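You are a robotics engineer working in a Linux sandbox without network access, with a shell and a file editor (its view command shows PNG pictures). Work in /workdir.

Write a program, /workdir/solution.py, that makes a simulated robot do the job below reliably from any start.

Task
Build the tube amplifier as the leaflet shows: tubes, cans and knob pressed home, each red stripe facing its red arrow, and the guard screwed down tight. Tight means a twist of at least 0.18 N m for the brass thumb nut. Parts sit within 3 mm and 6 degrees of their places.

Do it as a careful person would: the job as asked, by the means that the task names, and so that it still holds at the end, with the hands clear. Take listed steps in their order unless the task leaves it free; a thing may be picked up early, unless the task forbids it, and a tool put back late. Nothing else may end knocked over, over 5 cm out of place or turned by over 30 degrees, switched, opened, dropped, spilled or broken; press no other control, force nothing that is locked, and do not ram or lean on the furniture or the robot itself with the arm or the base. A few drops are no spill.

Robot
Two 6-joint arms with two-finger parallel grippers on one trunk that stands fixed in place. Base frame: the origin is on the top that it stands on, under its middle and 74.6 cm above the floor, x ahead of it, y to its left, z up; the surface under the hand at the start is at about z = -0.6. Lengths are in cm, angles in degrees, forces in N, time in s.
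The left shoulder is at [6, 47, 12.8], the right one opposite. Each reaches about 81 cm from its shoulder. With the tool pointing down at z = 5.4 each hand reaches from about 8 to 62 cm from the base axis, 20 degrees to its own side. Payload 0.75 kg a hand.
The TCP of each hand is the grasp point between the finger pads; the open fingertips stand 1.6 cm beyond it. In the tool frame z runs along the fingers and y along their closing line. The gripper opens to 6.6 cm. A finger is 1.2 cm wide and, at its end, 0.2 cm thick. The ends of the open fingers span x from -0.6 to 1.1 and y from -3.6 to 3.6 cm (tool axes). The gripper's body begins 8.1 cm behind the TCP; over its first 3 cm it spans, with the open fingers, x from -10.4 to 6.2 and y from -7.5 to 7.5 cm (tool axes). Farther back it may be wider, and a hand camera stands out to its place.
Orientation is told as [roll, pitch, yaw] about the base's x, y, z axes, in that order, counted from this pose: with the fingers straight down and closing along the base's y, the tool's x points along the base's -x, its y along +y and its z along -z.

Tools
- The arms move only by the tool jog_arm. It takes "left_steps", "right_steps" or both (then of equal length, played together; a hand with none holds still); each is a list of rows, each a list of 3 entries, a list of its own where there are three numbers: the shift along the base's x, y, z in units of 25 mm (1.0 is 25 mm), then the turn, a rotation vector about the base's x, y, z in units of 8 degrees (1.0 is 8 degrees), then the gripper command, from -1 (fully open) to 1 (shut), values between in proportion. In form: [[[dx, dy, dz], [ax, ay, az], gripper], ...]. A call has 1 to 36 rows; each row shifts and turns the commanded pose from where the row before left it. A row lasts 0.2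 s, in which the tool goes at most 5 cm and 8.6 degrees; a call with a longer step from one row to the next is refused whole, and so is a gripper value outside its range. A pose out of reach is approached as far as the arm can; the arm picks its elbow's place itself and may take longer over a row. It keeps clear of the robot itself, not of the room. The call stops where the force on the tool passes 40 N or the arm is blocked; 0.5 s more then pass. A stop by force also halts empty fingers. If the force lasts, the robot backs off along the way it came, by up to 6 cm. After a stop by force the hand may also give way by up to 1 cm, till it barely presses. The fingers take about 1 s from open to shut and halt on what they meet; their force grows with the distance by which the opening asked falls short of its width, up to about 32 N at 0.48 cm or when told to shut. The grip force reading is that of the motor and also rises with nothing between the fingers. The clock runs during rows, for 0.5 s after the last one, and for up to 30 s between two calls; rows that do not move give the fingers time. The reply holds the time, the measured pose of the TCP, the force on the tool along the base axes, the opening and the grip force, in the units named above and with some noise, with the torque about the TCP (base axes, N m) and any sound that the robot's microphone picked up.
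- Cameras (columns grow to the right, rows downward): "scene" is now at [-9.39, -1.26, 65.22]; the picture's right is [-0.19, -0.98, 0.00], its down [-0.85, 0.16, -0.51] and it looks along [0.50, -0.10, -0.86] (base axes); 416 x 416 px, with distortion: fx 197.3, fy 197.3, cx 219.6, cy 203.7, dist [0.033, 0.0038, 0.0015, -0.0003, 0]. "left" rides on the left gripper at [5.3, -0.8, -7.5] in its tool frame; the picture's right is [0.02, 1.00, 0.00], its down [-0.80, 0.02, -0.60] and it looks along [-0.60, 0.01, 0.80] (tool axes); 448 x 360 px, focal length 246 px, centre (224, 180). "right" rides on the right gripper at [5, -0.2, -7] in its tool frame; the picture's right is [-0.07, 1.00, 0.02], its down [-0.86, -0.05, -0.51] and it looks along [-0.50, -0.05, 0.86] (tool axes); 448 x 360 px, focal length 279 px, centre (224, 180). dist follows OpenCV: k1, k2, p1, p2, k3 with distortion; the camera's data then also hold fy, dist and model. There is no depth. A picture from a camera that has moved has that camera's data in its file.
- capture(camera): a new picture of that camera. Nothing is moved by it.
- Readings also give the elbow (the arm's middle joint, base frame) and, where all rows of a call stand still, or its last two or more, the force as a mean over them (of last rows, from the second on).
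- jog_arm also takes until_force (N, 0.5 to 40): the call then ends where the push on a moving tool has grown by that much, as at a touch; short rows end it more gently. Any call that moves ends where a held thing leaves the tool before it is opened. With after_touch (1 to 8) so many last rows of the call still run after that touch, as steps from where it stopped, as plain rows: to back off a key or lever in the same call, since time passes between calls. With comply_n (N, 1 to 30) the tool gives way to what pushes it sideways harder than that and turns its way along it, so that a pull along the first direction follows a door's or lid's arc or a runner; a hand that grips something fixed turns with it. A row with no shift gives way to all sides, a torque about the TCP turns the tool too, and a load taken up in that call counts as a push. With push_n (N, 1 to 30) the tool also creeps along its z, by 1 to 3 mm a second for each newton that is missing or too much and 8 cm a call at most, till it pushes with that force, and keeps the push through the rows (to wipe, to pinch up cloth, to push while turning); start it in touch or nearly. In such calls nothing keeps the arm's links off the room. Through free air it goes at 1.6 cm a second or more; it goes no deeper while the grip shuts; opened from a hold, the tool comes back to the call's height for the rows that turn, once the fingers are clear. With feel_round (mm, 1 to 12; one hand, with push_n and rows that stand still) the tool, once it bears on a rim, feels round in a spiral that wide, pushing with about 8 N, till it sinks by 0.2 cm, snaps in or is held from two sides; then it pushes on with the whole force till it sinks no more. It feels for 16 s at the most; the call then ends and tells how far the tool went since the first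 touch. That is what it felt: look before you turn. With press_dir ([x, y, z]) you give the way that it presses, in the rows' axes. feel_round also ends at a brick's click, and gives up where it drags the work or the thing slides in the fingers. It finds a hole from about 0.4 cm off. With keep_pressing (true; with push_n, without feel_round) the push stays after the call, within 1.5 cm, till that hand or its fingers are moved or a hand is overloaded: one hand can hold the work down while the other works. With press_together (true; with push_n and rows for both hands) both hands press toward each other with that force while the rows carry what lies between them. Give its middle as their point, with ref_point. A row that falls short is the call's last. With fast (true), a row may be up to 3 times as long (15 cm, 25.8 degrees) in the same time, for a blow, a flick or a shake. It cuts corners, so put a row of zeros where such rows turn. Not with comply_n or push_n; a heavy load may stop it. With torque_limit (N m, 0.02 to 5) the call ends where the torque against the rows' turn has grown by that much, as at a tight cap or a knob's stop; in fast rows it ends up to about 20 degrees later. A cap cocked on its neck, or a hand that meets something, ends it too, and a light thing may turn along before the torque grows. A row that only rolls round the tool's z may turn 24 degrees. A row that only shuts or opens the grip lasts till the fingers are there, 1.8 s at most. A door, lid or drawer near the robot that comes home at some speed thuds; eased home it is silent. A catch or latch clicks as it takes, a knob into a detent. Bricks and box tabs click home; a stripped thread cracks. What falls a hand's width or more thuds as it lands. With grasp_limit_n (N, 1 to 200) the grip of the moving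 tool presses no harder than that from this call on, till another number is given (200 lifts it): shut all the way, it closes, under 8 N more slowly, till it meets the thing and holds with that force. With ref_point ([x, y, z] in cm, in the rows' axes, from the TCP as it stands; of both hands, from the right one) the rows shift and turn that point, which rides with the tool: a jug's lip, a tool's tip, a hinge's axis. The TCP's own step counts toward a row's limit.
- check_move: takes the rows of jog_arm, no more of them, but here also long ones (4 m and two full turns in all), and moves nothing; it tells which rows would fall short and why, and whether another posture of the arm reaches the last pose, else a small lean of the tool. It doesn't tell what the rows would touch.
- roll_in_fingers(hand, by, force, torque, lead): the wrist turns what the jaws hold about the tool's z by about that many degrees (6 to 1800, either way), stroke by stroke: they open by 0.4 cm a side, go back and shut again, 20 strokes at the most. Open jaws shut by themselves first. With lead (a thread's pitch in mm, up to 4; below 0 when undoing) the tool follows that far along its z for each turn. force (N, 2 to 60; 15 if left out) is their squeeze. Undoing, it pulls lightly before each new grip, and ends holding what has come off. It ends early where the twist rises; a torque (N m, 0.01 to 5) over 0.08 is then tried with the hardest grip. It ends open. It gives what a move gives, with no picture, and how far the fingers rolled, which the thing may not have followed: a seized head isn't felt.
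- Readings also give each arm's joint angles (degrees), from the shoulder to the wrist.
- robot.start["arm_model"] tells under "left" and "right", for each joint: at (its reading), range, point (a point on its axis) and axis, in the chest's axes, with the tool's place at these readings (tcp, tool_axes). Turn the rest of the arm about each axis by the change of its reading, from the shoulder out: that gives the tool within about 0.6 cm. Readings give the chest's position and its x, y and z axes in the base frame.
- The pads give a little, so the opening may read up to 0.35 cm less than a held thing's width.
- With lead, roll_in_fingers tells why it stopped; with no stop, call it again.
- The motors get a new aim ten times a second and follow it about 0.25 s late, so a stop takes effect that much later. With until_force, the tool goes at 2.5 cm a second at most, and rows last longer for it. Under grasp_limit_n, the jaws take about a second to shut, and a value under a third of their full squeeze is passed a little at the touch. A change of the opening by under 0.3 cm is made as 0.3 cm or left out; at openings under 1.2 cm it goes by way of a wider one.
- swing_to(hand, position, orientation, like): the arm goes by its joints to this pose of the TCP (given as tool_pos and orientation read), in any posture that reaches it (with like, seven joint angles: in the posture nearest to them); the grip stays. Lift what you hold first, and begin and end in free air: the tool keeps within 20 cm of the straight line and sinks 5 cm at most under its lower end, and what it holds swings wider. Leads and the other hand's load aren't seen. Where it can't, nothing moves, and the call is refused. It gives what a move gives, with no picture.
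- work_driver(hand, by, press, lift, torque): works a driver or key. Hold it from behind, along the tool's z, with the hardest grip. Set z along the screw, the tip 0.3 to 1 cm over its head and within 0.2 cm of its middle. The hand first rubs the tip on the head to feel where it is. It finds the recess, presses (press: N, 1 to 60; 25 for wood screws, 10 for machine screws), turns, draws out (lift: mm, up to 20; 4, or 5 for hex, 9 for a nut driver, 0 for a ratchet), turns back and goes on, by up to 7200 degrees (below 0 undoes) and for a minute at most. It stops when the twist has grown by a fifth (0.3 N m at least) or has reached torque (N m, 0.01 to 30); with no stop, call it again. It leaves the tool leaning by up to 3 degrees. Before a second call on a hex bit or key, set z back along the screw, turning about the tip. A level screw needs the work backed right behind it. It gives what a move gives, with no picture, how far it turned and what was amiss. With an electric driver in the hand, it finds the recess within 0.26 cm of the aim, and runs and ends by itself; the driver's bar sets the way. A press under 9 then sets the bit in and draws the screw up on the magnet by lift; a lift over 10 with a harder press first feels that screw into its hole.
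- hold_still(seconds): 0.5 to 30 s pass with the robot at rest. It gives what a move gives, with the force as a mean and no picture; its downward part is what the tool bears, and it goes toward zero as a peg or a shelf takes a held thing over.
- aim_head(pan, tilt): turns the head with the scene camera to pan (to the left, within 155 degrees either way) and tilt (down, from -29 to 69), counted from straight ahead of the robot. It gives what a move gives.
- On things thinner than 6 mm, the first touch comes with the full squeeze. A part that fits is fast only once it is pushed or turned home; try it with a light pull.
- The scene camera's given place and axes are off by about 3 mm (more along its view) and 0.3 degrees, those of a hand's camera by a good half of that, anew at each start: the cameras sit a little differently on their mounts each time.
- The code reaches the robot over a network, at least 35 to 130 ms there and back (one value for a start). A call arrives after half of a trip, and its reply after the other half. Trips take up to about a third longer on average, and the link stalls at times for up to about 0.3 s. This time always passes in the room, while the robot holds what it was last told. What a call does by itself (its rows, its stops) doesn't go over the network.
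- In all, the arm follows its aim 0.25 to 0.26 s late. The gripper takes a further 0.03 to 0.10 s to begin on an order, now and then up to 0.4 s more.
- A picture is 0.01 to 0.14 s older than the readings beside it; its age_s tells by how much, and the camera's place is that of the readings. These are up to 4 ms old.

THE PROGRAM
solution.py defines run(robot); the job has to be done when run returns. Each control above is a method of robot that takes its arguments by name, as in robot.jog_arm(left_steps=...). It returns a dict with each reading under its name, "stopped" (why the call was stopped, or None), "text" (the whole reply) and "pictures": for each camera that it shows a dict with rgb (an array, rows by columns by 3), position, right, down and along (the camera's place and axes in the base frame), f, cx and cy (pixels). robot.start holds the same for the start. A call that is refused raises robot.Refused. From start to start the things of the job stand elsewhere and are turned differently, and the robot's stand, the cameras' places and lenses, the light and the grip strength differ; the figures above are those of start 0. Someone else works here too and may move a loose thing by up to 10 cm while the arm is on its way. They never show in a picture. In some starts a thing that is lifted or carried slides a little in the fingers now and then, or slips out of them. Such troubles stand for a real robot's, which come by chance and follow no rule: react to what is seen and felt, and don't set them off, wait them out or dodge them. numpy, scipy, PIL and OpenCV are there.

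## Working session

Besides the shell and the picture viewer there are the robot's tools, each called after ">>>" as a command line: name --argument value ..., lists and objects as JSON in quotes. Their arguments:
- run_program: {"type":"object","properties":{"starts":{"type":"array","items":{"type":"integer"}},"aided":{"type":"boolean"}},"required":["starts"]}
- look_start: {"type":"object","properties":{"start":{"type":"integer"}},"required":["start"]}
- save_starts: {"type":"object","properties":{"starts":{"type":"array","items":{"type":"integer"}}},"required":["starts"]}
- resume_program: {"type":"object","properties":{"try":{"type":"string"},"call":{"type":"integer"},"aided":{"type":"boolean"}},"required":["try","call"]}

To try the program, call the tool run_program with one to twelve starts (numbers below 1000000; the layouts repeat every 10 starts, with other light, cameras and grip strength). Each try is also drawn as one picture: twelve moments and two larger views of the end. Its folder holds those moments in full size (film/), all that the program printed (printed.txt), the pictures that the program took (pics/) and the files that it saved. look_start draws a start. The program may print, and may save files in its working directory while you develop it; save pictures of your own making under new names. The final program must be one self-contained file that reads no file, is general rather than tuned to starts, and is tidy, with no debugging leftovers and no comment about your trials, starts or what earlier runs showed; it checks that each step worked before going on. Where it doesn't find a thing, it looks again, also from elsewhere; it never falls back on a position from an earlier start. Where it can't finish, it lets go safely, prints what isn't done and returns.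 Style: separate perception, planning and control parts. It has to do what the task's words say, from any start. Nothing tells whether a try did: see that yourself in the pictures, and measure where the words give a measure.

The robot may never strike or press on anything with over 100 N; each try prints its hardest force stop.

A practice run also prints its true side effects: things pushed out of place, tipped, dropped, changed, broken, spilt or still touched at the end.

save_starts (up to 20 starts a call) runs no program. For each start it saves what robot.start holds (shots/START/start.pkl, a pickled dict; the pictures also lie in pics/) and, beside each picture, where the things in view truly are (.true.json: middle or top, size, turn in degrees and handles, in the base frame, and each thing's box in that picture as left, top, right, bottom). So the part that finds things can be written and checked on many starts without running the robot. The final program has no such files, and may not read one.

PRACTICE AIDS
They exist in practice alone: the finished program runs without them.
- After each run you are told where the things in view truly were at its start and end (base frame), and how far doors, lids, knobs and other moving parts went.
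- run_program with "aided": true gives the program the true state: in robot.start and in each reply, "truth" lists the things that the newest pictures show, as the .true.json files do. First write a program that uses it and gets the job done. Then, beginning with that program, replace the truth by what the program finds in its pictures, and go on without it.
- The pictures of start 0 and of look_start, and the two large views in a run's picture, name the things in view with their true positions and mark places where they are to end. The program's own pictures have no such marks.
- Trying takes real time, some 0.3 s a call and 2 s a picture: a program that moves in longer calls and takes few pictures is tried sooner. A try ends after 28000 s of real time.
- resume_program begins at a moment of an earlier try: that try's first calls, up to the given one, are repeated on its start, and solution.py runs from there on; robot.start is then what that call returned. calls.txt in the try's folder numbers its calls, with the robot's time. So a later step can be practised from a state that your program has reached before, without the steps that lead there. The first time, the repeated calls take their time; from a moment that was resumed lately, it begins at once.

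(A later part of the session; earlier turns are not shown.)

```bash
cd /workdir; cat src/80_handling.py src/62_rig.py src/26_world.py src/25_seats.py; cat dev/util.py dev/e11.py dev/lg.sh
```

```text
# ======================================================================================
# Control: picking up, passing on and setting down
# ======================================================================================

def squared_up(kind, pose, tool):
    """The pose that a part takes when flat fingers shut on it."""
    pads = tool @ shift(FINGER_MIDDLE, 0, 0.7)
    local = inverse(pads) @ pose
    spine = 0 if kind is GUARD else 2
    along = local[:3, spine]
    touched = origin(local) - along * (origin(local) @ along)
    turned = twist([0, 0, 0, *np.degrees(np.cross(along, unit(along * [1, 0, 1])))])
    return pads @ shift_by(touched * [1, 0, 1]) @ turned @ shift_by(-touched) @ local


class Handler:
    """Gets a part into a hand that holds it fit for its seat."""

    def __init__(self, rig, lookout, planner):
        self.rig, self.lookout, self.planner, self.world = rig, lookout, planner, rig.world
        self.misses = []     # tool poses at which the fingers did not get hold of a part

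    def approach(self, pick):
        """Takes the open hand in front of a part and looks whether it is still there."""
        _, part, arm, grip, opening = pick
        arm.asked_opening = min(opening, FULL_OPENING)
        self.rig.reach(arm, part.pose @ grip @ Planner.BACK_OFF)
        view, screens, point = self.lookout.look(arm), self.world.screens(part), origin(part.pose @ grip)
        pivot = inverse(part.pose) @ frame(point, point - view.eye, view.pose[:3, 0])
        pose = search_pose(part.kind, self.world.scale, part.pose, [view], [0.2, 0.2, 0.05, 0.5, 0.5, 2], pivot,
                           screens).pose
        seen = likeness(part.kind, self.world.scale, pose, [view], screens) > part.kind.doubt * 0.6
        log("  take: off", untwist(inverse(part.pose @ grip) @ pose @ grip), round(likeness(part.kind, self.world.scale, pose, [view], screens), 2))  #dev
        show(view, part.kind, pose, "take")  #dev
        if seen:
            part.pose = pose
        return seen

    def grasp(self, pick):
        _, part, arm, grip, _ = pick
        tool = part.pose @ grip
        self.misses.append(tool)
        arm.glide(tool @ shift(z=-2.6), speed=1.5, rest=2)
        arm.settle(tool @ shift(z=-2.6), tolerance=0.12, tries=2)
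        arm.glide(tool, speed=0.6, rest=2)
        log("  at", untwist(inverse(tool) @ arm.pose))  #dev
        if norm(origin(arm.pose - tool)) > 0.7:
            raise Setback(f"the fingers did not get round the {part.kind.name}")
        arm.set_opening(0.0)
        log("  shut", arm.opening, arm.reply[arm.hand + "_grip_force"])  #dev
        if abs(arm.opening + 0.2 - self.planner.grips(part.kind).widths.mean()) > 0.5:
            self.let_go(arm, pick.opening)
            raise Setback(f"the fingers did not shut on the {part.kind.name}")
        self.misses.pop()
        part.pose = squared_up(part.kind, part.pose, arm.pose)
        arm.hold(part)

    def let_go(self, arm, opening=None):
        arm.relax()
        arm.load = None
        arm.set_opening(opening or arm.opening + 1.1, grasp_limit_n=200)
        arm.glide(arm.pose @ Planner.BACK_OFF, speed=1.2)

    def choose(self, seat):
        """The loose part that is easiest to bring to the seat, confirmed by a close look."""
        for _ in range(4):
            if not self.world.loose(seat.kind):
                self.lookout.find_parts()
            parts = self.world.loose(seat.kind)
            part = min(parts, key=lambda part: cheapest(self.picks(part, seat)).cost, default=None)
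            if part and self.lookout.confirm(part):
                return part
            if part:
                self.lookout.search_near(part)
        raise Setback(f"no {seat.kind.name} was found")

    def picks(self, part, seat):
        """Ways to pick a part up, the best one first; those like an earlier miss come later."""
        def cost(pick):
            unlike = [norm(untwist(inverse(miss) @ part.pose @ pick.grip) / [2, 2, 2, 20, 20, 20]) for miss in self.misses]
            return pick.cost + 2 * np.exp(-np.square(unlike)).sum()

        picks = self.planner.picks(part, self.planner.prospects(part, seat))
        return sorted((pick._replace(cost=cost(pick)) for pick in picks), key=lambda pick: pick.cost)

    def pick_up(self, seat):
        """Lifts a part for the seat; returns the arm that holds it."""
        for last_try in (False, True):
            part = self.choose(seat)
            for pick in self.picks(part, seat)[:150]:
                self.rig.park(self.rig.other(pick.arm))
                if pick.arm.admits([part.pose @ pick.grip @ Planner.BACK_OFF, part.pose @ pick.grip]):
                    break
            else:
                raise Setback(f"no hand can get at the {part.kind.name}")
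            log("  pick", round(pick.cost, 1), pick.arm.hand, desc(pick.grip), round(pick.opening, 1), origin(part.pose))  #dev
            if self.approach(pick) or last_try:
                break
        self.grasp(pick)
        pick.arm.glide(shift(z=3) @ pick.arm.pose)
        return pick.arm

    def pass_on(self, giver, handover):
        """Hands the part to the other arm, which is returned."""
        part, taker = giver.load, self.rig.other(giver)
        log("  pass", round(handover.cost, 1), desc(handover.grip), origin(handover.meeting))  #dev
        self.rig.park(taker)
        self.rig.reach(giver, handover.meeting @ giver.grip)
        if part.kind.slender:
            self.lookout.measure_hold(giver, self.lookout.watch(giver))
        pick = Pick(0, part, taker, handover.grip, giver.opening + 1.6)
        self.approach(pick)
        self.grasp(pick)
        self.let_go(giver)
        self.rig.park(giver)
        return taker

    def examine(self, arm):
        """Measures how the part sits in the fingers. A keyed one is turned till its stripe faces a camera."""
        part = arm.load
        if not part.kind.slender:
            self.lookout.measure_hold(arm, [self.lookout.look(arm)])
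            return
        sides = [Y, -Y]
        for _ in range(6 if part.kind.keyed else 2):
            showing = self.planner.showing(arm, sides)
            if showing.pose is None:
                break
            self.rig.park(self.rig.other(arm))
            self.rig.reach(arm, showing.pose @ arm.grip)
            side = max(sides, key=lambda side: arm.pose[2, :3] @ side)
            views = self.lookout.watch(arm, [side])
            measured = self.lookout.measure_hold(arm, views)
            squareness = self.lookout.read_stripe(part, views)
            arm.hold(part)
            if squareness > 0.75 if part.kind.keyed else measured:
                return
            sides = [arm.grip[0, :3] if part.oriented else (inverse(arm.grip) @ turn("z", 135) @ arm.grip)[:3, :3] @ side]
        if part.kind.keyed and not part.oriented:
            raise Setback(f"the stripe of the {part.kind.name} was not seen")

    def set_down(self, arm, pose):
        log("  set down", origin(pose))  #dev
        self.rig.park(self.rig.other(arm))
        self.rig.reach(arm, shift(z=2.5) @ pose @ arm.grip)
        arm.glide(shift(z=0.8) @ pose @ arm.grip, rest=2)
        arm.sink(pose @ arm.grip, 4, enough=-0.3)
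        self.let_go(arm)

    def empty_hands(self):
        arm = self.rig.holder()
        if arm:
            place = cheapest(self.planner.resting_places(arm))
            if place.pose is None:
                raise Setback(f"there is no room to set the {arm.load.kind.name} down")
            self.set_down(arm, place.pose)

    def bring(self, seat):
        """Returns an arm that holds a part so that it can put it into the seat."""
        for _ in range(6):
            arm = self.rig.holder() or self.pick_up(seat)
            if np.isfinite(self.planner.seating(arm, seat).cost):
                self.examine(arm)
            seating = self.planner.seating(arm, seat)
            log("  seating cost", round(seating.cost, 1))  #dev
            if seating.cost < 2.5:
                return arm
            prospects = self.planner.prospects(arm.load, seat)
            handover = self.planner.handover(arm, self.rig.other(arm), prospects)
            options = [seating, handover]
            if arm.load.kind.squat or np.isinf(cheapest(options).cost):
                options.append(self.planner.setting_down(arm, prospects))
            best = cheapest(options)
            if np.isinf(best.cost):
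                break
            if best is seating:
                return arm
            if best is handover:
                self.pass_on(arm, handover)
            else:
                self.set_down(arm, best.pose)
        raise Setback(f"no hold was found for the {seat.name}")
class Rig:
    """Both arms, moved clear of the work and of each other."""

    def __init__(self, robot):
        self.robot = robot
        self.arms = {hand: Arm(robot, hand) for hand in HANDS}
        self.world = None
        self.unexplored = []

    def other(self, arm):
        return next(other for other in self.arms.values() if other is not arm)

    def holder(self):
        return next((arm for arm in self.arms.values() if arm.load), None)

    def space(self, arm):
        other = self.other(arm)
        solids = self.world.obstacles(arm.load) + self.unexplored + arm_solids(other.kinematics, other.q)
        load = arm.load and carry(inverse(arm.grip), self.world.balls_of(arm.load))
        return Space(arm.kinematics, solids, max(arm.opening, arm.asked_opening), load)

    def travel(self, arm, goal):
        """Takes an arm to joint angles on a free way."""
        for _ in range(3):
            way = self.space(arm).route(arm.q, goal)
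            if way is None:
                break
            if arm.follow(way, rest=3) and np.abs(arm.q - goal).max() < 3:
                return
        raise Setback(f"the {arm.hand} arm found no free way")

    def reach(self, arm, tool):
        self.travel(arm, arm.kinematics.joints(tool))

    def park(self, arm):
        if np.abs(arm.q - PARKED).max() > 3:
            self.travel(arm, PARKED)
# ======================================================================================
# Models: what is known of the work
# ======================================================================================

@dataclass(eq=False)
class Part:
    kind: object
    pose: np.ndarray
    seat: Seat = None           # where it has been put in
    fast: bool = False          # it has snapped in or been tightened there
    oriented: bool = False      # its x axis is known to point at its stripe

    @property
    def yields(self):
        """Whether a finger may brush it without harm."""
        return not self.seat and (self.kind.squat or self.kind is GUARD or abs(self.pose[2, 2]) < 0.6)


@dataclass
class World:
    scale: float
    chassis: np.ndarray
    board: np.ndarray
    parts: list = field(default_factory=list)

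    def placed(self, solids, pose):
        return [solid.scaled(self.scale).moved(pose) for solid in solids]

    def shape_of(self, part):
        return self.placed(part.kind.solids(), part.pose)

    def balls_of(self, part):
        return self.scale * part.kind.balls()

    def seat_pose(self, seat):
        return self.chassis @ sized(seat.pose, self.scale)

    def misplacement(self, part, seat):
        """How far the part's farthest point is from where it belongs, however it is turned in the seat."""
        points = landmarks(part.kind, self.scale, np.eye(4))
        ends = points if part.kind is GUARD else points[5:]
        homes = self.seat_pose(seat) @ sized(part.kind.symmetries(), self.scale)
        return norm(apply(homes, ends) - apply(part.pose, ends)).max(1).min()

    def occupant(self, seat):
        return next((part for part in self.parts if part.seat is seat), None)

    def loose(self, kind):
        return [part for part in self.parts if part.kind is kind and not part.seat]

    def shapes(self, *ignored):
        return [solid for part in self.parts if part not in ignored for solid in self.shape_of(part)]

    def fixtures(self):
        return self.placed(BOARD.solids(), self.board) + self.placed(CHASSIS.solids(), self.chassis)

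    def obstacles(self, *ignored):
        return STAND + self.fixtures() + self.shapes(*ignored)

    def screens(self, *ignored):
        """What may hide a part from a camera."""
        return (self.placed([CHASSIS.body(), *CHASSIS.screens()], self.chassis)
                + self.placed(BOARD.screens(), self.board) + self.shapes(*ignored))

    def clutter(self, points, ways):
        """How ill things at these points stand out when seen from along the ways: 0 against the
        felt, more against the table, and 1 against anything else."""
        behind = points - ways * (points[..., 2:] - origin(self.board)[2]) / np.maximum(ways[..., 2:], 0.01)
        felt = self.placed(BOARD.levels(), self.board)[1].distance(behind) < 0.1
        busy = (np.abs(behind[:, 0] - 31) > 25) | (np.abs(behind[:, 1]) > 45)
        for solid in self.screens():
            busy |= solid.grown(1.5).hides(behind, points - 4 * ways)
        return np.where(busy, 1.0, np.where(felt, 0.0, 0.25))

    def rack_holes(self):
        return apply(self.board, self.scale * (BOARD.RACK + np.array(BOARD.HOLES) * [1, 1, 0]))

    def ground(self, points):
        """The height of the table, board, rack or chassis under each point."""
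        heights = np.full(points.shape[:-1], -np.inf)
        for level in self.placed(BOARD.levels()[:3], self.board) + self.placed([CHASSIS.body()], self.chassis):
            inside = (np.abs((points - origin(level.pose)) @ level.pose[:3, :2]) < level.half[:2]).all(-1)
            heights = np.where(inside, origin(level.pose)[2] + level.half[2], heights)
        return heights
# pose: where the part ends, in the chassis's frame; entry: how far above that it first meets the
# chassis; fastening: "press", "rest" or "screw"
Seat = namedtuple("Seat", "name kind pose entry fastening")


def seat_pair(names, kind, x, y, z, entry, fastening):
    return [Seat(f"{kind.name} {name}", kind, shift(side * x, y, z) @ turn("z", -90), entry, fastening)
            for name, side in zip(names, (-1, 1))]


def leaflet_seats(c=CHASSIS):
    """The seats in the leaflet's order. A large tube's x axis, its stripe, points at the arrow."""
    ends, guard_top = ("by V1", "by V4"), PILLAR.length + GUARD.THICKNESS
    return [*seat_pair(("C1", "C2"), CAN, c.CAN_X, c.CAN_Y, c.SOCKET_SEAT, CAN.pins.length, "press"),
            *seat_pair(("V2", "V3"), LARGE_TUBE, c.LARGE_X, c.ROW, c.SOCKET_SEAT, LARGE_TUBE.pins.length, "press"),
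            *seat_pair(("V1", "V4"), SMALL_TUBE, c.SMALL_X, c.ROW, c.SOCKET_SEAT, SMALL_TUBE.pins.length, "press"),
            Seat("knob", KNOB, shift(0, c.KNOB_Y, c.KNOB_SEAT), c.SHAFT_TOP - c.KNOB_SEAT, "press"),
            *seat_pair(ends, PILLAR, c.ROD_X, c.ROW, 0, c.ROD_TOP, "rest"),
            Seat("guard", GUARD, shift(0, c.ROW, PILLAR.length), c.ROD_TOP - PILLAR.length, "rest"),
            *seat_pair(ends, NUT, c.ROD_X, c.ROW, guard_top, c.ROD_TOP - guard_top, "screw")]


SEATS = leaflet_seats()
import pickle, time, os, traceback
np.set_printoptions(precision=2, suppress=True, linewidth=200)
_LOG = []
def log(*a):
    with open('log.txt', 'a') as f: f.write(' '.join(map(str, a)) + '\n')
def print(*a): pass
class Spy:
    """records the replies of the robot"""
    def __init__(s, robot):
        s._r = robot; s.start = robot.start; s.Refused = robot.Refused; s.truth = {}; s.n = 0; s.clock = 0; s.ch = next((t for t in robot.start.get('truth') or [] if t['name'] == 'amplifier chassis'), dict(centre=[0, 0, 0], foot_top_z=[0, 0], yaw=0))
        s._note(robot.start)
    def _note(s, r):
        if r.get('truth'): s.truth = r['truth']
        s.clock = r.get('clock', s.clock)
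    def __getattr__(s, name):
        def call(**kw):
            r = getattr(s._r, name)(**kw); s.n += 1; s._note(r)
            known = ('clock', 'left_', 'right_', 'chest', 'head pan', 'taken', 'heard: snap', 'left joints allow', 'right joints allow', 'every row')
            extra = [l for l in r['text'].split('\n') if not l.startswith(known)]
            if extra and name != 'check_move': log('   #', s.n, name, s.clock, ' | '.join(extra)[:260])
            return r
        return call
def true_things(robot, name): return [t for t in robot.truth if t['name'] == name]
def keep(view, tag, **kw):
    os.makedirs('views', exist_ok=True)
    pickle.dump(dict(rgb=view.rgb, pose=view.pose, f=view.focal, c=view.centre + .5, clear=np.packbits(view.clear), tag=tag, **kw), open(f'views/{len(_LOG):03d}.pkl', 'wb'))
    _LOG.append(dict(hand=kw['hand'])); return len(_LOG) - 1
TAG = ['']; RIG = []; _SHOWN = []
_look = Lookout.look
def _spy_look(self, arm):
    v = _look(self, arm); o = self.rig.other(arm); RIG[:] = [self.rig]; W = self.world
    v.index = keep(v, TAG[0], hand=arm.hand, motors=arm.motors, tool=arm.pose, other=o.pose, gains=arm.colour_gains, opening=arm.opening, clock=arm.robot.clock, call=arm.robot.n, truth=arm.robot.truth,
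                   chassis=W.chassis, board=W.board, scale=W.scale, parts=[(p.kind.name, p.pose, bool(p.seat), p is arm.load, p is o.load) for p in W.parts], screens=[(s.pose, s.half, s.round) for s in v.screens]); return v
Lookout.look = _spy_look
def show(view, kind, pose, text=''):
    W = RIG[0].world; im = cv2.resize(view.rgb, None, fx=2, fy=2, interpolation=cv2.INTER_CUBIC)
    for k, p in zip(*((kind, pose) if isinstance(kind, list) else ([kind], [pose]))):
        for q in view.pixels(apply(p, visible_edges(k, W.scale, p, view).points)): cv2.circle(im, tuple(((q + .5) * 32 - 8).astype(int).tolist()), 22, (255, 0, 255), -1, cv2.LINE_AA, 4)
    cv2.putText(im, f'{view.index} {_LOG[view.index]["hand"]} {TAG[0]} {text}', (4, 26), 0, .9, (255, 255, 0), 2)
    os.makedirs('shown', exist_ok=True); cv2.imwrite(f'shown/{len(_SHOWN):03d}.jpg', im[..., ::-1]); _SHOWN.append(1)
def rel(arm, goal):
    d = untwist(inverse(goal) @ arm.load.pose); R = goal[:3,:3]
    return np.r_[R @ d[:3], R @ d[3:]]
def desc(g): return f'{angle_between(axis_of(g),-Z):.0f}@{apply(g,[.3,0,.6]).round(1).tolist()}'.replace(' ','')
NAMES={'can':'capacitor can','large tube':'large vacuum tube','small tube':'small vacuum tube','knob':'volume knob','pillar':'guard pillar','thumb nut':'brass thumb nut','guard':'tube guard'}
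def _true(robot, kind, pose):
    W = RIG[0].world; ch = true_things(robot, 'amplifier chassis')
    if ch: robot.ch = ch[0]
    off = origin(W.chassis) - [*robot.ch['centre'][:2], robot.ch['foot_top_z'][0] + W.scale * CHASSIS.HEIGHT]
    c = apply(pose, W.scale * Z * (.25 if kind is GUARD else (kind.length + kind.bottom) / 2))
    t = min(true_things(robot, NAMES[kind.name]), key=lambda t: norm(t['centre'] + off - c), default=None)
    return (c, t['centre'] + off, t) if t else (c, c * np.nan, dict(tilt=np.nan, yaw=np.nan))
def true_error(arm, pose):
    c, tc, t = _true(arm.robot, arm.load.kind, pose)
    return np.r_[(c - tc) @ arm.pose[:3, :3], angle_between(axis_of(pose), Z) - t['tilt']].round(1)
def true_state(robot, part):
    W = RIG[0].world; c, tc, t = _true(robot, part.kind, part.pose)
    home = min((_true(robot, part.kind, W.seat_pose(s))[0] for s in SEATS if s.kind is part.kind), key=lambda h: norm(h - c))
    return '' if np.isnan(tc[0]) else f"T{(tc - home).round(1)} t{t['tilt']} y{wrap(t['yaw'] - robot.ch['yaw']):.0f}"
def joint_state(arm):
    tau = arm.kinematics.jacobian(arm.motors).T @ np.r_[np.array(arm.reply[arm.hand + '_force']) / 100, arm.torque]
    if arm.strain is None: return ''
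    return f"{(arm.aim(arm.course, arm.sense) + arm.strain - arm.aim(arm.q, 0))[[1, 2, 4]].round(1)} {(-tau / arm.STIFFNESS)[[1, 2, 4]].round(1)}"
def guarded(f):
    def run(robot):
        try: f(Spy(robot))
        except Exception: log(traceback.format_exc()); print(traceback.format_exc()[-200:])
        import resource; log('rss', resource.getrusage(0).ru_maxrss // 1000, 'cpu', round(time.process_time()))
    return run
@guarded
def run(robot):
    A = Assembly(robot); A.ATTEMPTS = 3; A.prepare(); y = A.world.chassis[1, 3]
    for seat in SEATS[7:] if int(abs(y)) % 2 == 0 else SEATS[:7]:
        try: A.fill(seat)
        except Setback as e: log('GIVEUP', e); A.withdraw()
    A.withdraw(); log('END', robot.n, robot.clock, A.unfinished())
#!/bin/sh
sed 's/  */ /g; s/\[ /[/g; s/ \]/]/g; s/\([^0-9]\)0\.\([0-9]\)/\1.\2/g' /workdir/runs/$1/log.txt | cut -c1-${2:-260}
```

```bash
cd /workdir; cat src/52_grasps.py; cat src/70_lookout.py
```

```text
# ======================================================================================
# Planning: how a part gets from where it lies to its seat
# ======================================================================================

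def grip_pose(point, lean, reach):
    """The tool in a part's frame, closing along y. It leans from above toward -x, and the
    fingertips reach so far beyond the point."""
    return shift_by(point) @ turn("y", 180 - lean) @ shift(-FINGER_MIDDLE, 0, reach - FINGER[0, 0])


def reach_within(depth, lean):
    """How far fingers that lean may reach if no corner of them is to go deeper than this."""
    return (depth - 0.6 * abs(np.sin(np.radians(lean)))) / np.cos(np.radians(lean))


def grip_styles(kind, scale):
    """Ways to hold a part, apart from its symmetries: tool pose, width, how insecure the hold is,
    and how ill it suits the seating."""
    leans = np.array([-36, -26, -17, -9, 0, 9, 17, 26, 36])
    if kind is GUARD:
        return [(grip_pose([x, 0, 0.25], lean, reach), 2 * scale * GUARD.HALF_WIDTH, cost + (x / 7) ** 2,
                 (lean / 30) ** 2 + (x / 5) ** 2)
                for x in (-8, -4, 0, 4, 8) for lean in leans
                for reach, cost in ((1.0, 0.0), (reach_within(0.2, lean), 1.5 + abs(lean) / 6))]
    styles = []
    if kind.pins:
        top = max(z1 for z0, _, z1, _, _ in kind.bands() if z1 - z0 > 2)
        styles += [(top - 0.9, lean, 1.0, 0.0, (lean / 18) ** 2) for lean in leans]
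        heights = [1.0, top - 0.9]
    elif kind is PILLAR:
        styles += [(9.5, lean, 1.0, 0.0, 1.0) for lean in leans]
        styles += [(height, side * lean, 1.1, 0.0, height / 9) for height in (3.5, 6.5)
                   for side in (-1, 1) for lean in (45, 60, 75)]
        heights = [7.5]
    else:
        middle = kind.length / 2
        styles += [(middle, end + lean, reach_within(scale * middle - 0.35, lean), abs(lean) / 60,
                    np.inf if end else (lean / 18) ** 2) for end in (0, 180) for lean in leans]
        heights = [middle]
    for height, side in itertools.product(heights, (-90, 90)):
        depth = scale * kind.radius_at(height) - 0.3
        styles += [(height, side + lean, reach_within(depth, lean), 0.2 + abs(lean) / 60, np.inf)
                   for lean in (-32, -16, 0, 16, 32)]
        styles += [(height, side, 1.1, 0.0, np.inf), (height, side, 0.3, 1.2, np.inf)]
    return [(grip_pose(scale * height * Z, lean, reach), 2 * scale * kind.radius_at(height), cost, seating)
            for height, lean, reach, cost, seating in styles]


def shortfall(gaps, least, ample):
    """The cost of gaps: none where they are ample, boundless below the least."""
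    return np.where(gaps < least, np.inf, np.clip((ample - gaps) / (ample - least), 0, 1) ** 2)


class Grips:
    """All the ways to hold one kind of part. Arrays have a row for each symmetry and a column
    for each style."""

    def __init__(self, kind, scale):
        body = [solid.scaled(scale) for solid in kind.solids()]
        styles = [style for style in grip_styles(kind, scale) if clearance(carry(style[0], PALM_BALLS), body) > 0.3]
        poses, self.widths, self.costs, self.seating = map(np.array, zip(*styles))
        self.symmetries = sized(kind.symmetries(), scale)
        self.poses = self.symmetries[:, None] @ poses
        self.hand = hand_balls(self.widths.max() + 1.0)
        self.passing = np.array([self.passing_costs(pose).min(0) for pose in poses])

    def passing_costs(self, given):
        """What it costs the other hand to take over with each grip from the given one."""
        giver = carry(given, self.hand)
        gaps = []
        for poses in self.poses:
            taker = carry(poses, self.hand)
            apart = cdist(taker[..., :3].reshape(-1, 3), giver[:, :3]) - giver[:, 3]
            gaps.append((apart.min(1).reshape(len(poses), -1) - taker[..., 3]).min(1))
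        crowding = shortfall(angle_between(axis_of(self.poses), axis_of(given)), 55, 90)
        return 2.0 + self.costs + crowding + 2 * shortfall(np.array(gaps), 0.25, 1.0)


Pick = namedtuple("Pick", "cost part arm grip opening")
Handover = namedtuple("Handover", "cost grip meeting")
Placing = namedtuple("Placing", "cost pose")


def cheapest(options):
    return min(options, key=lambda option: option.cost, default=Placing(np.inf, None))


class Planner:
    """Chooses arms and grips by what they cost on the way to a seat."""

    BACK_OFF = shift(z=-5.5)
    SETTING_DOWN = 2.0
    # how much wider than a part the fingers come down, how far to its side, and the risk of that
    APPROACHES = ((2.0, 0.0, 0.0), (1.0, 0.0, 0.5), (0.5, 0.0, 1.5), (1.0, 0.5, 2.0), (1.0, -0.5, 2.0),
                  (0.6, 0.65, 3.0), (0.6, -0.65, 3.0))

    def __init__(self, arms, world):
        self.arms, self.world = arms, world
        self.known_grips = {}
        spins = twist(np.pad(Rotation.random(500, 0).as_rotvec(degrees=True), ((0, 0), (3, 0))))
        self.midair = (shift(*grid([20, 27, 34], [-14, 0, 14], [9, 13, 18, 26]))[:, None] @ spins).reshape(-1, 4, 4)

    def grips(self, kind):
        if kind not in self.known_grips:
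            self.known_grips[kind] = Grips(kind, self.world.scale)
        return self.known_grips[kind]

    def way_costs(self, arm, stations, opening, solids, least, ample):
        """What it costs the arm to pass through tool poses (first axis), by joint limits and gaps."""
        q = arm.kinematics.joints(np.array(stations))
        costs = (shortfall(arm.kinematics.slack(q).min(0), 1.5, 14)
                 + shortfall(-np.nan_to_num(np.ptp(q, axis=0)[..., 3]), -70, -25))
        usable = np.isfinite(costs)
        gaps = Space(arm.kinematics, solids, opening).gaps(q[:, usable], ample).min(0)
        costs[usable] += shortfall(gaps, least, ample) + 0.15 * effort(q[0, usable] - PARKED)
        return costs

    def seating_costs(self, arm, part, seat, grips):
        """What it costs the arm to seat the part when it holds it with each of these grips."""
        tools = self.world.seat_pose(seat) @ grips
        stations = [shift(z=lift) @ tools for lift in np.linspace(0, seat.entry + 1.5, 3)] + [tools @ shift(z=-3)]
        room = self.grips(part.kind).widths.max() + 0.8, self.world.obstacles(part), 0.1, 0.7
        costs = 2 * self.way_costs(arm, stations, *room)
        for swing in (-45, -90, -135, -180) if seat.fastening == "screw" else ():
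            swung = self.world.seat_pose(seat) @ turn("z", swing) @ shift(z=seat.entry) @ grips
            rolled = np.abs(arm.kinematics.joints(swung) - arm.kinematics.joints(tools))[..., 5]
            costs += 0.4 * ~(np.isfinite(self.way_costs(arm, [swung], *room)) & (np.abs(rolled + swing) < 40))
        return costs

    def prospects(self, part, seat):
        """For each arm and grip, the least cost from holding the part so to having it seated."""
        grips = self.grips(part.kind)
        costs = {}
        for arm in self.arms:
            costs[arm] = grips.seating + self.seating_costs(arm, part, seat, grips.poses)
            if not (part.kind.keyed and part.oriented):
                costs[arm][:] = costs[arm].min(0)
        for giver, taker in [self.arms, self.arms[::-1]] * 2:
            ahead = costs[taker].min(0)
            costs[giver] = np.minimum(costs[giver], (grips.passing + ahead).min(1))
            if part.kind.squat:
                from_above = np.where(np.isfinite(grips.seating), 0, np.inf)
                costs[giver] = np.minimum(costs[giver], from_above + self.SETTING_DOWN + (ahead + grips.costs).min())
        return costs

    def picks(self, part, prospects):
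        """Ways to take hold of a part where it rests, the best one first."""
        grips, world = self.grips(part.kind), self.world
        yielding = [other for other in world.parts if other is not part and other.yields]
        firm, soft = world.obstacles(part, *yielding), [solid for other in yielding for solid in world.shape_of(other)]
        picks = []
        for (room, aside, risk), arm in itertools.product(self.APPROACHES, self.arms):
            if cheapest(picks).cost < risk + min(costs.min() for costs in prospects.values()):
                break
            opening, holds = grips.widths.max() + room, grips.poses @ shift(y=aside)
            tools = part.pose @ holds
            stations = np.array([tools, tools @ shift(z=-1.5), tools @ self.BACK_OFF, shift(z=3) @ tools])
            tipping = 4 * np.maximum(np.abs(tools[..., 2, 1]) - 0.13, 0)
            cramped = np.maximum(18.5 - norm((apply(tools, -7 * Z) - arm.kinematics.shoulder)[..., :2]), 0)
            costs = self.way_costs(arm, stations, opening, firm, -0.12, 0.4)
            costs += prospects[arm] + grips.costs + tipping + 1.5 * cramped + risk
            for index in map(tuple, np.argwhere(costs < costs.min() + 6)):
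                brushing = 0.5 - clearance(carry(stations[:2, *index], hand_balls(opening)), soft, 0.5).min()
                picks.append(Pick(costs[index] + 4 * brushing, part, arm, holds[index], opening))
        return sorted(picks, key=lambda pick: pick.cost)

    def seatings(self, arm, seat):
        """The poses in its seat into which the arm can bring what it holds, however it is turned there."""
        part, grips = arm.load, self.grips(arm.load.kind)
        misfits = untwist((inverse(grips.poses) @ arm.grip).reshape(-1, 4, 4)) / [1, 1, 1, 12, 12, 12]
        style = np.argmin(norm(misfits)) % len(grips.costs)
        costs = grips.seating[style] + self.seating_costs(arm, part, seat, grips.symmetries @ arm.grip)
        return [Placing(*entry) for entry in zip(costs, self.world.seat_pose(seat) @ grips.symmetries)]

    def seating(self, arm, seat):
        """The best pose in its seat for what the arm holds. The first one has the stripe at the arrow."""
        return cheapest(self.seatings(arm, seat)[:1 if arm.load.oriented else None])

    def access(self, part, holds, opening):
        """The best arm and pose among these for a hand to come at a part in its seat."""
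        stations = [part.pose @ holds @ shift(z=-back) for back in (0, 2, 5.5)]
        options = []
        for arm in self.arms:
            costs = (2 * self.way_costs(arm, stations, opening, self.world.obstacles(part), 0.1, 0.7)
                     + (angle_between(axis_of(stations[0]), -Z) / 18) ** 2)
            options.append(Pick(costs.min(), part, arm, holds[np.argmin(costs)], opening))
        return cheapest(options)

    def stroke(self, arm, part, pose, grip, opening):
        """The greatest and the least turn about a part's axis to which the hand can swing it."""
        space = Space(arm.kinematics, self.world.obstacles(part), opening)
        ends = []
        for swings in np.arange(0, 181, 5), -np.arange(0, 181, 5):
            q = arm.kinematics.joints(pose @ turn("z", swings) @ grip)
            slack = arm.kinematics.slack(q)
            gaps = space.gaps(np.nan_to_num(q), 0.3)
            free = ((slack > np.clip(slack[0] - 8, 1, 6)) & (gaps > min(gaps[0] - 0.05, 0.1))
                    & (np.abs(np.diff(q, axis=0, prepend=q[:1])).max(1) < 20))
            ends.append(swings[max(np.cumprod(free).sum() - 1, 0)])
        return ends

    def turning(self, part):
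        """The arm and grip with which a part in its seat is best turned in long strokes."""
        grips = self.grips(part.kind)
        options = []
        for holds in np.swapaxes(grips.poses, 0, 1)[np.isfinite(grips.seating)]:
            pick = self.access(part, holds, grips.widths.max() + 1.0)
            if np.isfinite(pick.cost):
                first, last = self.stroke(pick.arm, part, part.pose, pick.grip, pick.opening)
                options.append(pick._replace(cost=pick.cost + 200 / max(first - last, 1)))
        return cheapest(options)

    def resting_places(self, arm):
        """Poses on free, level ground at which the arm can leave what it holds, the best one first."""
        part, world = arm.load, self.world
        symmetries = self.grips(part.kind).symmetries
        attitudes = np.concatenate([sized(poses[0], world.scale) @ symmetries for _, poses in part.kind.attitudes()])
        attitude = attitudes[np.argmin(axis_of(attitudes @ arm.grip)[:, 2])]
        body = landmarks(part.kind, world.scale, attitude)
        if part.kind is GUARD:
            attitude = shift(z=-body[:, 2].min()) @ attitude
        spots = free_spots(world, (24, 0), (13, 44), [part], 2.0)
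        poses = shift_by(spots)[:, None] @ turn("z", np.arange(0, 360, 30)) @ attitude
        rim = apply(poses @ inverse(attitude), body + unit(body - body[0]))
        level = np.abs(world.ground(rim) - spots[:, None, None, 2]).max(-1) < 0.1
        poses = poses[level]
        room = clearance(carry(poses, world.balls_of(part)), STAND + world.fixtures()[2:] + world.shapes(part), 4.0)
        stations = [poses @ arm.grip, poses @ arm.grip @ self.BACK_OFF]
        costs = (3 * shortfall(room, 0.5, 4.0)
                 + self.way_costs(arm, stations, arm.opening + 1.2, world.obstacles(part), -0.9, 0.3)
                 + np.max([norm(origin(poses) - other.kinematics.shoulder) for other in self.arms], 0) / 8)
        return [Placing(costs[k], poses[k]) for k in np.argsort(costs)[:np.isfinite(costs).sum()]]

    def setting_down(self, arm, prospects):
        """The best place to leave the held part for a new grip, by what it costs from there on."""
        part, held_at, options = arm.load, arm.load.pose, []
        for place in self.resting_places(arm):
            if len(options) < 3 and all(norm(origin(place.pose - other.pose)) > 5 for other in options):
                part.pose = place.pose
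                options.append(Placing(self.SETTING_DOWN + cheapest(self.picks(part, prospects)).cost, place.pose))
        part.pose = held_at
        return cheapest(options)

    def meeting(self, giver, taker, grip):
        """The cheapest pose of the part, low over the open table, at which both hands can hold it."""
        part = giver.load
        poses = self.midair @ shift_by(-origin(grip))
        costs = origin(poses @ grip)[:, 2] / 12
        holds = ((giver, giver.grip), (taker, grip))
        for arm, hold in holds:
            q = arm.kinematics.joints(poses @ hold)
            costs += shortfall(arm.kinematics.slack(q), 6, 25) + 0.4 * effort(np.nan_to_num(q - PARKED))
        order = np.argsort(costs)[:min(np.isfinite(costs).sum(), 700)]
        poses, costs = poses[order], costs[order]
        solids = self.world.obstacles(part)
        for arm, hold in holds:
            costs += self.way_costs(arm, [poses @ hold, poses @ hold @ self.BACK_OFF], 5.0, solids, 1.7, 3.0)
        return cheapest(map(Placing, costs + self.holding_costs(giver, poses), poses))

    def holding_costs(self, arm, poses):
        """How ill poses suit the held part, by its room and by what its hand's camera has behind it."""
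        part, world = arm.load, self.world
        middles = apply(poses, landmarks(part.kind, world.scale, np.eye(4))[0])
< truncated lines 264-268 >
...'s camera. One of the
        sides, given in the tool's frame, is to face upward before a plain backdrop."""
        part, world = arm.load, self.world
        poses = self.midair @ shift_by(-landmarks(part.kind, world.scale, np.eye(4))[0])
        q = arm.kinematics.joints(poses @ arm.grip)
        watcher = next(other for other in self.arms if other is not arm)
        options = []
        for side in sides:
            ways = (poses @ arm.grip)[:, :3, :3] @ side
            usable = (ways[:, 2] > 0.5) & (arm.kinematics.slack(q) > 5)
            middles, ways, shown = origin(self.midair[usable]), ways[usable], poses[usable]
            costs = (self.way_costs(arm, [shown @ arm.grip], arm.opening, world.obstacles(part), 1.7, 3.0)
                     + self.holding_costs(arm, shown) + 1.5 * world.clutter(middles, ways) + middles[:, 2] / 12
                     + 0.3 * effort(q[usable] - arm.q) - 0.5 * dot(ways, unit(watcher.kinematics.shoulder - middles)))
            options += map(Placing, costs, shown)
        return cheapest(options)

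    def handover(self, giver, taker, prospects):
        """The best way to pass the part on."""
        grips = self.grips(giver.load.kind)
        costs = (grips.passing_costs(giver.grip) + prospects[taker]).ravel()
        options = []
        for index in np.argsort(costs)[:min(np.isfinite(costs).sum(), 40)]:
            grip = grips.poses.reshape(-1, 4, 4)[index]
            extra, meeting = self.meeting(giver, taker, grip)
            if np.isfinite(extra):
                options.append(Handover(costs[index] + 0.3 * extra, grip, meeting))
            if len(options) == 5:
                break
        return cheapest(options)
# ======================================================================================
# Perception in motion: taking the cameras to where they see
# ======================================================================================

class Lookout:
    """Keeps the world up to date."""

    WORK_MIDDLE, WORK_REACH = (33.0, 0.0), (26.0, 68.0)

    def __init__(self, rig):
        self.rig = rig
        self.world = self.calibration = None

    def look(self, arm):
        """A view from a hand, in which the fingers and the other arm are ruled out."""
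        view, other = arm.look(), self.rig.other(arm)
        for hand, side in itertools.product((arm, other), (-1, 1)):
            corners = apply(hand.pose, finger_corners(hand.opening, side))[:16 if hand is arm else None]
            if view.local(corners)[:, 2].min() > 0.5:
                view.blank(corners, 5)
        view.screens = arm_solids(other.kinematics, other.q)[:3] + [PALM.moved(other.pose)]
        return view

    def overview(self, pan=0.0, tilt=56.0):
        self.rig.robot.aim_head(pan=pan, tilt=tilt)
        picture = self.rig.robot.capture(camera="scene")["pictures"]["scene"]
        return View(picture, camera_pose(picture))

    def find_work(self):
        """Finds the chassis with the head's camera and calibrates both arms on it."""
        rig = self.rig
        rig.unexplored = [box([-100, -150, -10], [150, 150, 13]), box([58, -150, 0], [150, 150, 31])]
        for pan, tilt in ((0, 56), (15, 50), (-15, 62)):
            scene = self.overview(pan, tilt)
            for chassis in rough_poses(scene, CHASSIS, 0.96, [40, 0, 5.5], (20, 45), 10)[:3]:
                board = rough_poses(scene, BOARD, 0.96, origin(chassis) - 5 * Z, (18, 18), 4)[0]
                self.world = rig.world = World(0.96, chassis, board)
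                self.calibration = Calibration(rig.arms, self.world)
                arms = sorted(rig.arms.values(), key=lambda arm: norm(arm.kinematics.shoulder - origin(chassis)))
                if all(self.calibrate(arm) for arm in arms):
                    return
        raise Setback("the chassis was not found")

    def calibrate(self, arm, wanted=6):
        """Looks at the chassis from postures that differ widely. False if it does not show."""
        world = self.world
        q, _ = self.rig.space(arm).viewpoints(arm.mount, origin(world.chassis) + Z, [22, 29, 36], [5, 25, 40, 52])
        q = q[(np.abs(q[:, 3]) < 85) & (np.abs(q[:, 5]) < 140)]
        postures = [q[np.argmin(effort(q - np.median(q, 0)))]]
        while len(postures) < wanted + 3:
            postures.append(q[np.argmax(np.min([effort(q - other) for other in postures], 0))])
        gains, misses = [], 0
        while len(gains) < wanted and misses < (4 if gains else 2):
            choice = np.argmin(effort(np.array(postures[:wanted - len(gains) if gains else 1]) - arm.q))
            self.rig.travel(arm, postures.pop(choice))
            view = self.look(arm)
            fit = find_chassis_near(view, world.scale, world.chassis)
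            if fit.support < 0.65 or fit.count < 100:
                misses += 1
                continue
            self.calibration.add(arm, arm.motors, view, CHASSIS, fit)
            self.calibration.solve()
            gains.append(colour_gains(view, world.scale, fit.pose))
        if gains:
            arm.colour_gains = np.median(gains, 0)
        self.rig.park(arm)
        return len(gains) >= wanted - 1

    def sweep(self, arm, points, needs, rng):
        """Takes pictures till each point has been seen as often as it needs, or no posture helps."""
        space, lens = self.rig.space(arm), self.look(arm)
        own = points[norm(points - arm.kinematics.shoulder) < 62]
        q = np.concatenate([rng.permutation(space.viewpoints(arm.mount, target * [1, 1, 0] + 3 * Z, [27, 31],
                                                             [rng.uniform(8, 30)])[0])[:40]
                            for target in rng.permutation(own)[:40]])
        cameras = arm.camera(q)
        rays = points - origin(cameras)[:, None]
        worth = (sample(lens.clear, lens.pixels(apply(lens.pose @ inverse(cameras), points)))
                 * np.clip((48 - norm(rays)) / 10, 0, 1) * np.clip(-5 * unit(rays)[..., 2] - 3, 0, 1))
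        for solid in self.world.screens()[:2] + STAND:
            worth *= [~solid.hides(points, eye) for eye in origin(cameras)]
        shots = []
        while (gains := np.minimum(worth, needs) @ needs).max() > 18:
            best = np.argmax(gains / (1.0 + effort(q - arm.q)))
            self.rig.travel(arm, q[best])
            shots.append((arm, arm.motors, self.look(arm)))
            needs -= np.minimum(worth[best], needs)
            worth[norm(origin(cameras) - origin(cameras[best])) < 8] *= 0.3
        return shots

    def survey(self):
        """Views of the whole work top. They also refine the calibration."""
        world = self.world
        points = free_spots(world, self.WORK_MIDDLE, self.WORK_REACH, spacing=4.0)
        points = np.concatenate([points + 1.5 * Z, points[::2] + PILLAR.length * Z])
        needs = np.where(world.placed(BOARD.levels(), world.board)[1].distance(points * [1, 1, 0]) < 12, 2.0, 0.7)
        rng = np.random.default_rng(len(self.calibration.sightings))
        shots = []
        for arm in self.rig.arms.values():
            own = (points[:, 1] * arm.kinematics.side < 4)
            shots += self.sweep(arm, points[own], needs[own], rng)
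            self.rig.park(arm)
        views = [view for _, _, view in shots]
        board, screens = fit_board(world, views).pose, world.screens()
        for arm, motors, view in shots:
            for shape, pose, hiding in ((BOARD, board, screens), (CHASSIS, world.chassis, screens[6:])):
                if len(visible_edges(shape, world.scale, pose, view, hiding).points) > 40:
                    fit = fit_shape(shape, world.scale, pose, [view], [0.5] * 6, (8, 6, 4, 3, 2), hiding)
                    if fit.support > 0.7:
                        self.calibration.add(arm, motors, view, shape, fit)
        self.calibration.solve()
        for arm, motors, view in shots:
            view.pose = arm.camera(motors + arm.kinematics.offset)
        return views

    def find_parts(self):
        """Surveys the work top anew and finds the parts that are not in their seats."""
        world = self.world
        views = self.survey()
        world.parts = [part for part in world.parts if part.seat]
        wanted = [seat.kind for seat in SEATS if not world.occupant(seat)]
        spots = free_spots(world, self.WORK_MIDDLE, self.WORK_REACH)
        sights = [sight for kind in dict.fromkeys(wanted) for sight in sights_of(world, kind, views, spots, 12)]
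        world.parts += distinct_parts(world, sights, wanted)
        self.rig.unexplored = []
        log("found", [(p.kind.name[:3], origin(p.pose).round().astype(int).tolist(), round(float(p.l), 2)) for p in world.parts if not p.seat])  #dev

    def vantage(self, arm, target, merit, distances=(14, 18, 24, 32), slants=(20, 35, 50, 64, 76)):
        """A view of the target from the side that has the most merit, in a list that is empty if
        the arm cannot get one."""
        space = self.rig.space(arm)
        q, ways = space.viewpoints(arm.mount, target, distances, slants)
        costs = (0.25 * effort(q - arm.q) + 0.25 * effort(q - PARKED) + norm(ways) / 14 - merit(unit(ways))
                 + 0.5 * shortfall(arm.kinematics.slack(q), 0, 15))
        for posture in q[np.argsort(costs)[:30:10]]:
            if space.route(arm.q, posture) is not None:
                self.rig.travel(arm, posture)
                return [self.look(arm)]
        return []

    def views_round(self, target, count, distances, slants):
        """Views of a place from sides that differ, taken by the nearer arm."""
        arm = min(self.rig.arms.values(), key=lambda arm: norm(arm.kinematics.shoulder - target))
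        self.rig.park(self.rig.other(arm))
        views = []

        def novelty(ways):
            return sum(np.minimum(angle_between(ways, view.eye - target), 60) / 25 for view in views)

        for _ in range(count):
            views += self.vantage(arm, target, novelty, distances, slants)
        return views

    def confirm(self, part):
        """Measures a part from close by. False if it is not there."""
        scale, screens = self.world.scale, self.world.screens(part)
        distances = (24, 30) if part.kind is GUARD else (16, 20, 27)
        views = self.views_round(landmarks(part.kind, scale, part.pose)[0], 2, distances, (10, 25, 35, 45))
        if not views:
            return False
        sight = recognise(part.kind, scale, part.pose, views, screens)
        log("  confirm", round(sight.likeness, 2), origin(sight.pose - part.pose), round(angle_between(axis_of(sight.pose), axis_of(part.pose))))  #dev
        for view in views: show(view, part.kind, sight.pose, "confirm")  #dev
        if sight.likeness < part.kind.doubt:
            return False
        part.pose, part.oriented = sight.pose, False
        self.read_stripe(part, views)
        return True

    def search_near(self, part):
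        """Looks for a part round the place where it was last known to be."""
        world = self.world
        world.parts.remove(part)
        place = landmarks(part.kind, world.scale, part.pose)[0]
        place[2] = world.ground(place) + 2
        views = self.views_round(place, 3, (28, 33), (5, 18, 30))
        sights = sights_of(world, part.kind, views, free_spots(world, place, (14, 14)), 6) if views else []
        log("  search", [(round(s.likeness, 2), origin(s.pose).round(1).tolist()) for s in sights[:3]])  #dev
        world.parts += distinct_parts(world, sights, [part.kind])

    def read_stripe(self, part, views):
        """Turns a keyed part's x axis to its stripe, if that shows. Returns how squarely it did."""
        if not part.kind.keyed:
            return 0.0
        bearing, squareness = stripe_bearing(self.world.scale, part.pose, views, self.world.screens(part))
        if squareness > (0.5 if part.oriented and abs(bearing) < 25 else 0.0):
            part.pose, part.oriented = part.pose @ turn("z", bearing), True
        return squareness

    def drift(self, view):
        """The motion that takes the chassis from where it is known to be to where the view shows it;
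        None if it is not near there."""
        world = self.world
        fit = fit_shape(CHASSIS, world.scale, world.chassis, [view], [0.2, 0.2, 0.08, 0.15, 0.15, 0.3], (10, 7, 5, 3, 2),
                        world.screens()[6:])
        log("    chassis", untwist(inverse(world.chassis) @ fit.pose), round(fit.support, 2), fit.count)  #dev
        if fit.count < 40:
            return np.eye(4)
        near = fit.support > 0.6 and norm(origin(fit.pose - world.chassis)) < 0.6
        return fit.pose @ inverse(world.chassis) if near else None

    def find_chassis_again(self, arm):
        """Measures the place of a chassis that may have been moved, with all that sits on it."""
        world, before = self.world, self.world.chassis
        for guess in rough_poses(self.overview(), CHASSIS, world.scale, origin(before), (13, 13), 10)[0], before:
            self.calibration.add_place(guess)
            if self.calibrate(arm, 4):
                break
        for part in world.parts:
            if part.seat:
                part.pose = world.chassis @ inverse(before) @ part.pose
        log("  chassis again", untwist(inverse(before) @ world.chassis))  #dev

    def watch(self, arm, sides=(Y, -Y)):
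        """Views of what an arm holds: its own, and the other hand's from one of the tool's sides."""
        middle = landmarks(arm.load.kind, self.world.scale, arm.load.pose)[0]

        def merit(ways):
            facing = (ways @ arm.pose[:3, :3] @ np.transpose(sides)).max(1)
            return 2 * facing - (ways @ axis_of(arm.load.pose)) ** 2 - self.world.clutter(middle, ways)

        return self.vantage(self.rig.other(arm), middle, merit, slants=(5, 20, 35, 50, 64)) + [self.look(arm)]

    def measure_hold(self, arm, views):
        """Finds how a part sits between the fingers. False if the views leave that in doubt."""
        part, scale = arm.load, self.world.scale
        screens, pads = self.world.screens(part), arm.grip @ shift(FINGER_MIDDLE, 0, 1.0)
        sights = []
        for spread in [0.15, 0.06, 0.15, 0.6, 2, 0.6], [0.5, 0.08, 0.6, 0.8, 12, 0.8]:
            pose = search_pose(part.kind, scale, part.pose, views, spread, pads, screens).pose
            sights.append(Sight(likeness(part.kind, scale, pose, views, screens), part.kind, pose))
        near, far = sights
        best = far if far.likeness > 1.3 * near.likeness + 0.1 else near
        log("    hold", views[0].index, untwist(inverse(part.pose @ pads) @ best.pose @ pads), round(near.likeness, 2), round(far.likeness, 2), len(views), "err", true_error(arm, part.pose), true_error(arm, best.pose))  #dev
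        for view in views: show(view, part.kind, best.pose, "hold")  #dev
        if best.likeness < part.kind.doubt / 2 + 0.06:
            return False
        part.pose = best.pose
        arm.hold(part)
        return True
```

```bash
cd /workdir; dev/lg.sh 017_start9 170 | grep -v '^ at ' | head -75; dev/lg.sh 017_start9 | tail -2
```

```text
found [('thu', [27, -33, 1], 1.35), ('thu', [13, -30, 0], 1.28), ('pil', [44, -23, 1], 1.24), ('pil', [39, -29, 1], 1.19), ('kno', [17, 15, 0], 1.06), ('can', [19, 26, 1]
== can C1 65 167.2 0
 confirm .67 [-.04 -.02 -.09] 2
 pick 4.8 left 90@[-.1,.0,.9] 4.3 [42.94 14.52 1.98]
 take: off [.04 .01 .04 .15 .03 -.4] .68
 shut 2.13 33.4
 seating cost inf
 pass 5.1 26@[-.0,-.0,3.6] [17.32 3.05 7.62]
 hold 31 [.04 -.01 -.06 -.01 -.43 -.02] .1 .09 2 err [.2 .1 -.1 .3] [.2 .1 -.1 -.1]
 take: off [-.02 .12 0. .19 .05 -.43] .14
 shut 2.16 33.4
 hold 34 [-.01 .01 -.16 -.01 -1.09 .01] .64 .63 2 err [.1 .2 .3 .1] [.1 .2 .2 -.3]
 seating cost 2.7
 chassis [-.08 -.06 .05 .01 .02 0.] .96 51
 hover [-.08 -.12 1.02] T[-.1 .1 .8] t0 y-112
 sink 2:116/9 3:98/4 5:90/6 7:85/9 10:78/20 14:63/48 19:60/51 [-12. -12. 8.]
 sunk .15 [-.25 -.77 .62] T[-.2 -.2 .5] t9 y-114
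 hover [-.1 -.1 .98] T[.2 .4 .8] t13 y-115
 sink 1:98/13 3:98/11 5:95/1 8:95/11 11:90/32 15:86/58 20:87/52 [-15. -15. 9.]
 sunk -.12 [-.14 -.58 .93] T[.1 .1 .8] t14 y-115
 hover [-0. -.04 1.25] T[-0. .7 1.2] t15 y-115
 sink 0:105/13 2:107/2 3:96/4 5:91/34 9:103/42 12:86/43 16:88/39 [-13. -16. 6.]
 sunk -.14 [.12 -.73 .88] T[.1 .1 .8] t13 y-115
 hover [-.02 -0. 1.19] T[-0. .4 1.1] t15 y-115
 sink 1:107/11 1:88/12 3:90/28 7:131/24 11:139/41 13:81/54 17:58/54 [-4. -5. 10.]
 sunk .16 [-.13 -.73 .59] T[-.2 -.3 .5] t11 y-115
SETBACK 156 9 the can C1 did not go in
 hold 37 [-.04 -.02 -.13 -.12 -16.68 .05] .1 .41 2 err [.1 -.2 -.1 11.6] [-.2 -.2 -.1 -.8]
 seating cost inf
 pass 7.1 90@[.1,.0,.9] [19.45 14.32 7.84]
 hold 39 [.04 .01 .05 -.01 -1.6 0.] .41 .48 2 err [0. .3 -0. -.4] [0. .3 0. -1.7]
 take: off [-.12 .06 -.04 .24 -.03 -.62] .26
 shut 2.17 32.9
 seating cost inf
 pass 5.2 26@[-.0,-.0,3.6] [17.32 3.05 7.62]
 hold 42 [.15 -0. -.12 -0. -.75 .11] .07 .07 2 err [-0. .1 -.1 -0.] [.1 .1 -.2 -.8]
 take: off [.1 .11 .04 .14 .03 -.31] .11
 shut 2.16 33.2
 hold 45 [.02 .01 -.01 -.18 -.15 .09] .58 .58 2 err [.1 .1 .1 -0.] [.1 .1 0. .1]
 seating cost 2.5
 chassis [-.05 -.06 .04 -0. .02 -.01] .96 48
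 hover [.03 -.06 1.02] T[-0. .2 .7] t2 y-116
 sink 1:102/8 3:100/15 5:97/19 9:129/52 12:111/50 16:107/38 [-13. -15. 6.]
 sunk -.33 [.03 -.69 1.1] T[-0. -.3 .8] t3 y-115
 hover [.03 -.08 1.24] T[.2 .2 1.] t0 y-116
 sink 1:120/5 2:105/4 4:99/19 7:133/27 10:120/43 14:109/43 19:106/36 [-11. -12. 8.]
 sunk -.31 [-.05 -.55 1.27] T[.1 -.2 1.] t3 y-115
 hover [.06 .09 1.37] T[-0. .5 1.1] t1 y-116
 sink 1:122/3 1:109/7 3:109/8 5:108/23 9:123/47 12:107/56 16:106/48 [-12. -15. 5.]
 sunk -.32 [.19 -.58 1.09] T[.1 -.1 .8] t2 y-116
 hover [.03 -.01 1.29] T[-.1 -0. 1.] t0 y-116
 sink 0:108/1 2:104/3 3:98/4 5:97/6 8:95/15 11:93/39 16:94/48 21:81/38 [-12. -10. 10.]
 sunk -.07 [-.06 -.55 .81] T[-.1 -.2 .6] t7 y-115
SETBACK 255 20 the can C1 did not go in
 set down [11. 0. .55]
 sink -1:59/15 -1:25/10 1:21/6 3:19/15 5:18/11 [0. 5. 13.]
 confirm .87 [-.35 .49 -.14] 1
 pick .8 left 9@[.0,.0,3.6] 4.3 [10.7 .64 .6]
 take: off [.04 .05 .03 .01 -.03 -.01] .93
 shut 2.16 33.3
 hold 51 [-0. .02 -.13 .05 -.69 0.] .73 .74 2 err [.4 .1 -.1 .6] [.4 .1 -.2 .8]
 seating cost .6
 chassis [.03 -.04 -.05 .06 -.01 .05] .97 122
 hover [.02 -.09 1.28] T[-0. .1 1.] t1 y33
 sink 0:100/2 2:95/3 4:95/3 6:87/4 9:79/11 13:78/13 19:70/43 [-9. 6. 6.]
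 sunk .04 [.04 .48 .65] T[-.1 .4 .5] t6 y33
 hover [.11 -.06 1.43] T[.3 -.1 1.2] t7 y34
 sink 1:140/14 2:119/9 4:105/14 7:104/15 11:105/14 16:105/13 21:100/30 [-9. 7. 8.]
 sunk -.25 [.04 .32 1.] T[.2 .1 .9] t11 y33
 hover [-.02 -.02 1.2] T[-.2 -0. 1.1] t13 y34
 sink 0:95/7 2:92/7 4:90/16 7:84/26 10:74/35 14:73/39 20:75/34 [-7. 6. 7.]
 sunk -.01 [.04 .45 .71] T[-.1 .5 .5] t8 y33
 hover [-.06 .11 1.06] T[-.2 -.2 .9] t10 y34
 sink 2:118/13 3:95/6 6:95/6 10:94/21 14:92/37 19:78/46 [-14. 14. 2.]
 sunk -.03 [.05 .64 .88] T[-.1 .3 .7] t6 y33
END 738 1640.5 ['can C1', 'pillar by V1', 'pillar by V4', 'guard', 'thumb nut by V1', 'thumb nut by V4']
rss 380 cpu 91
```

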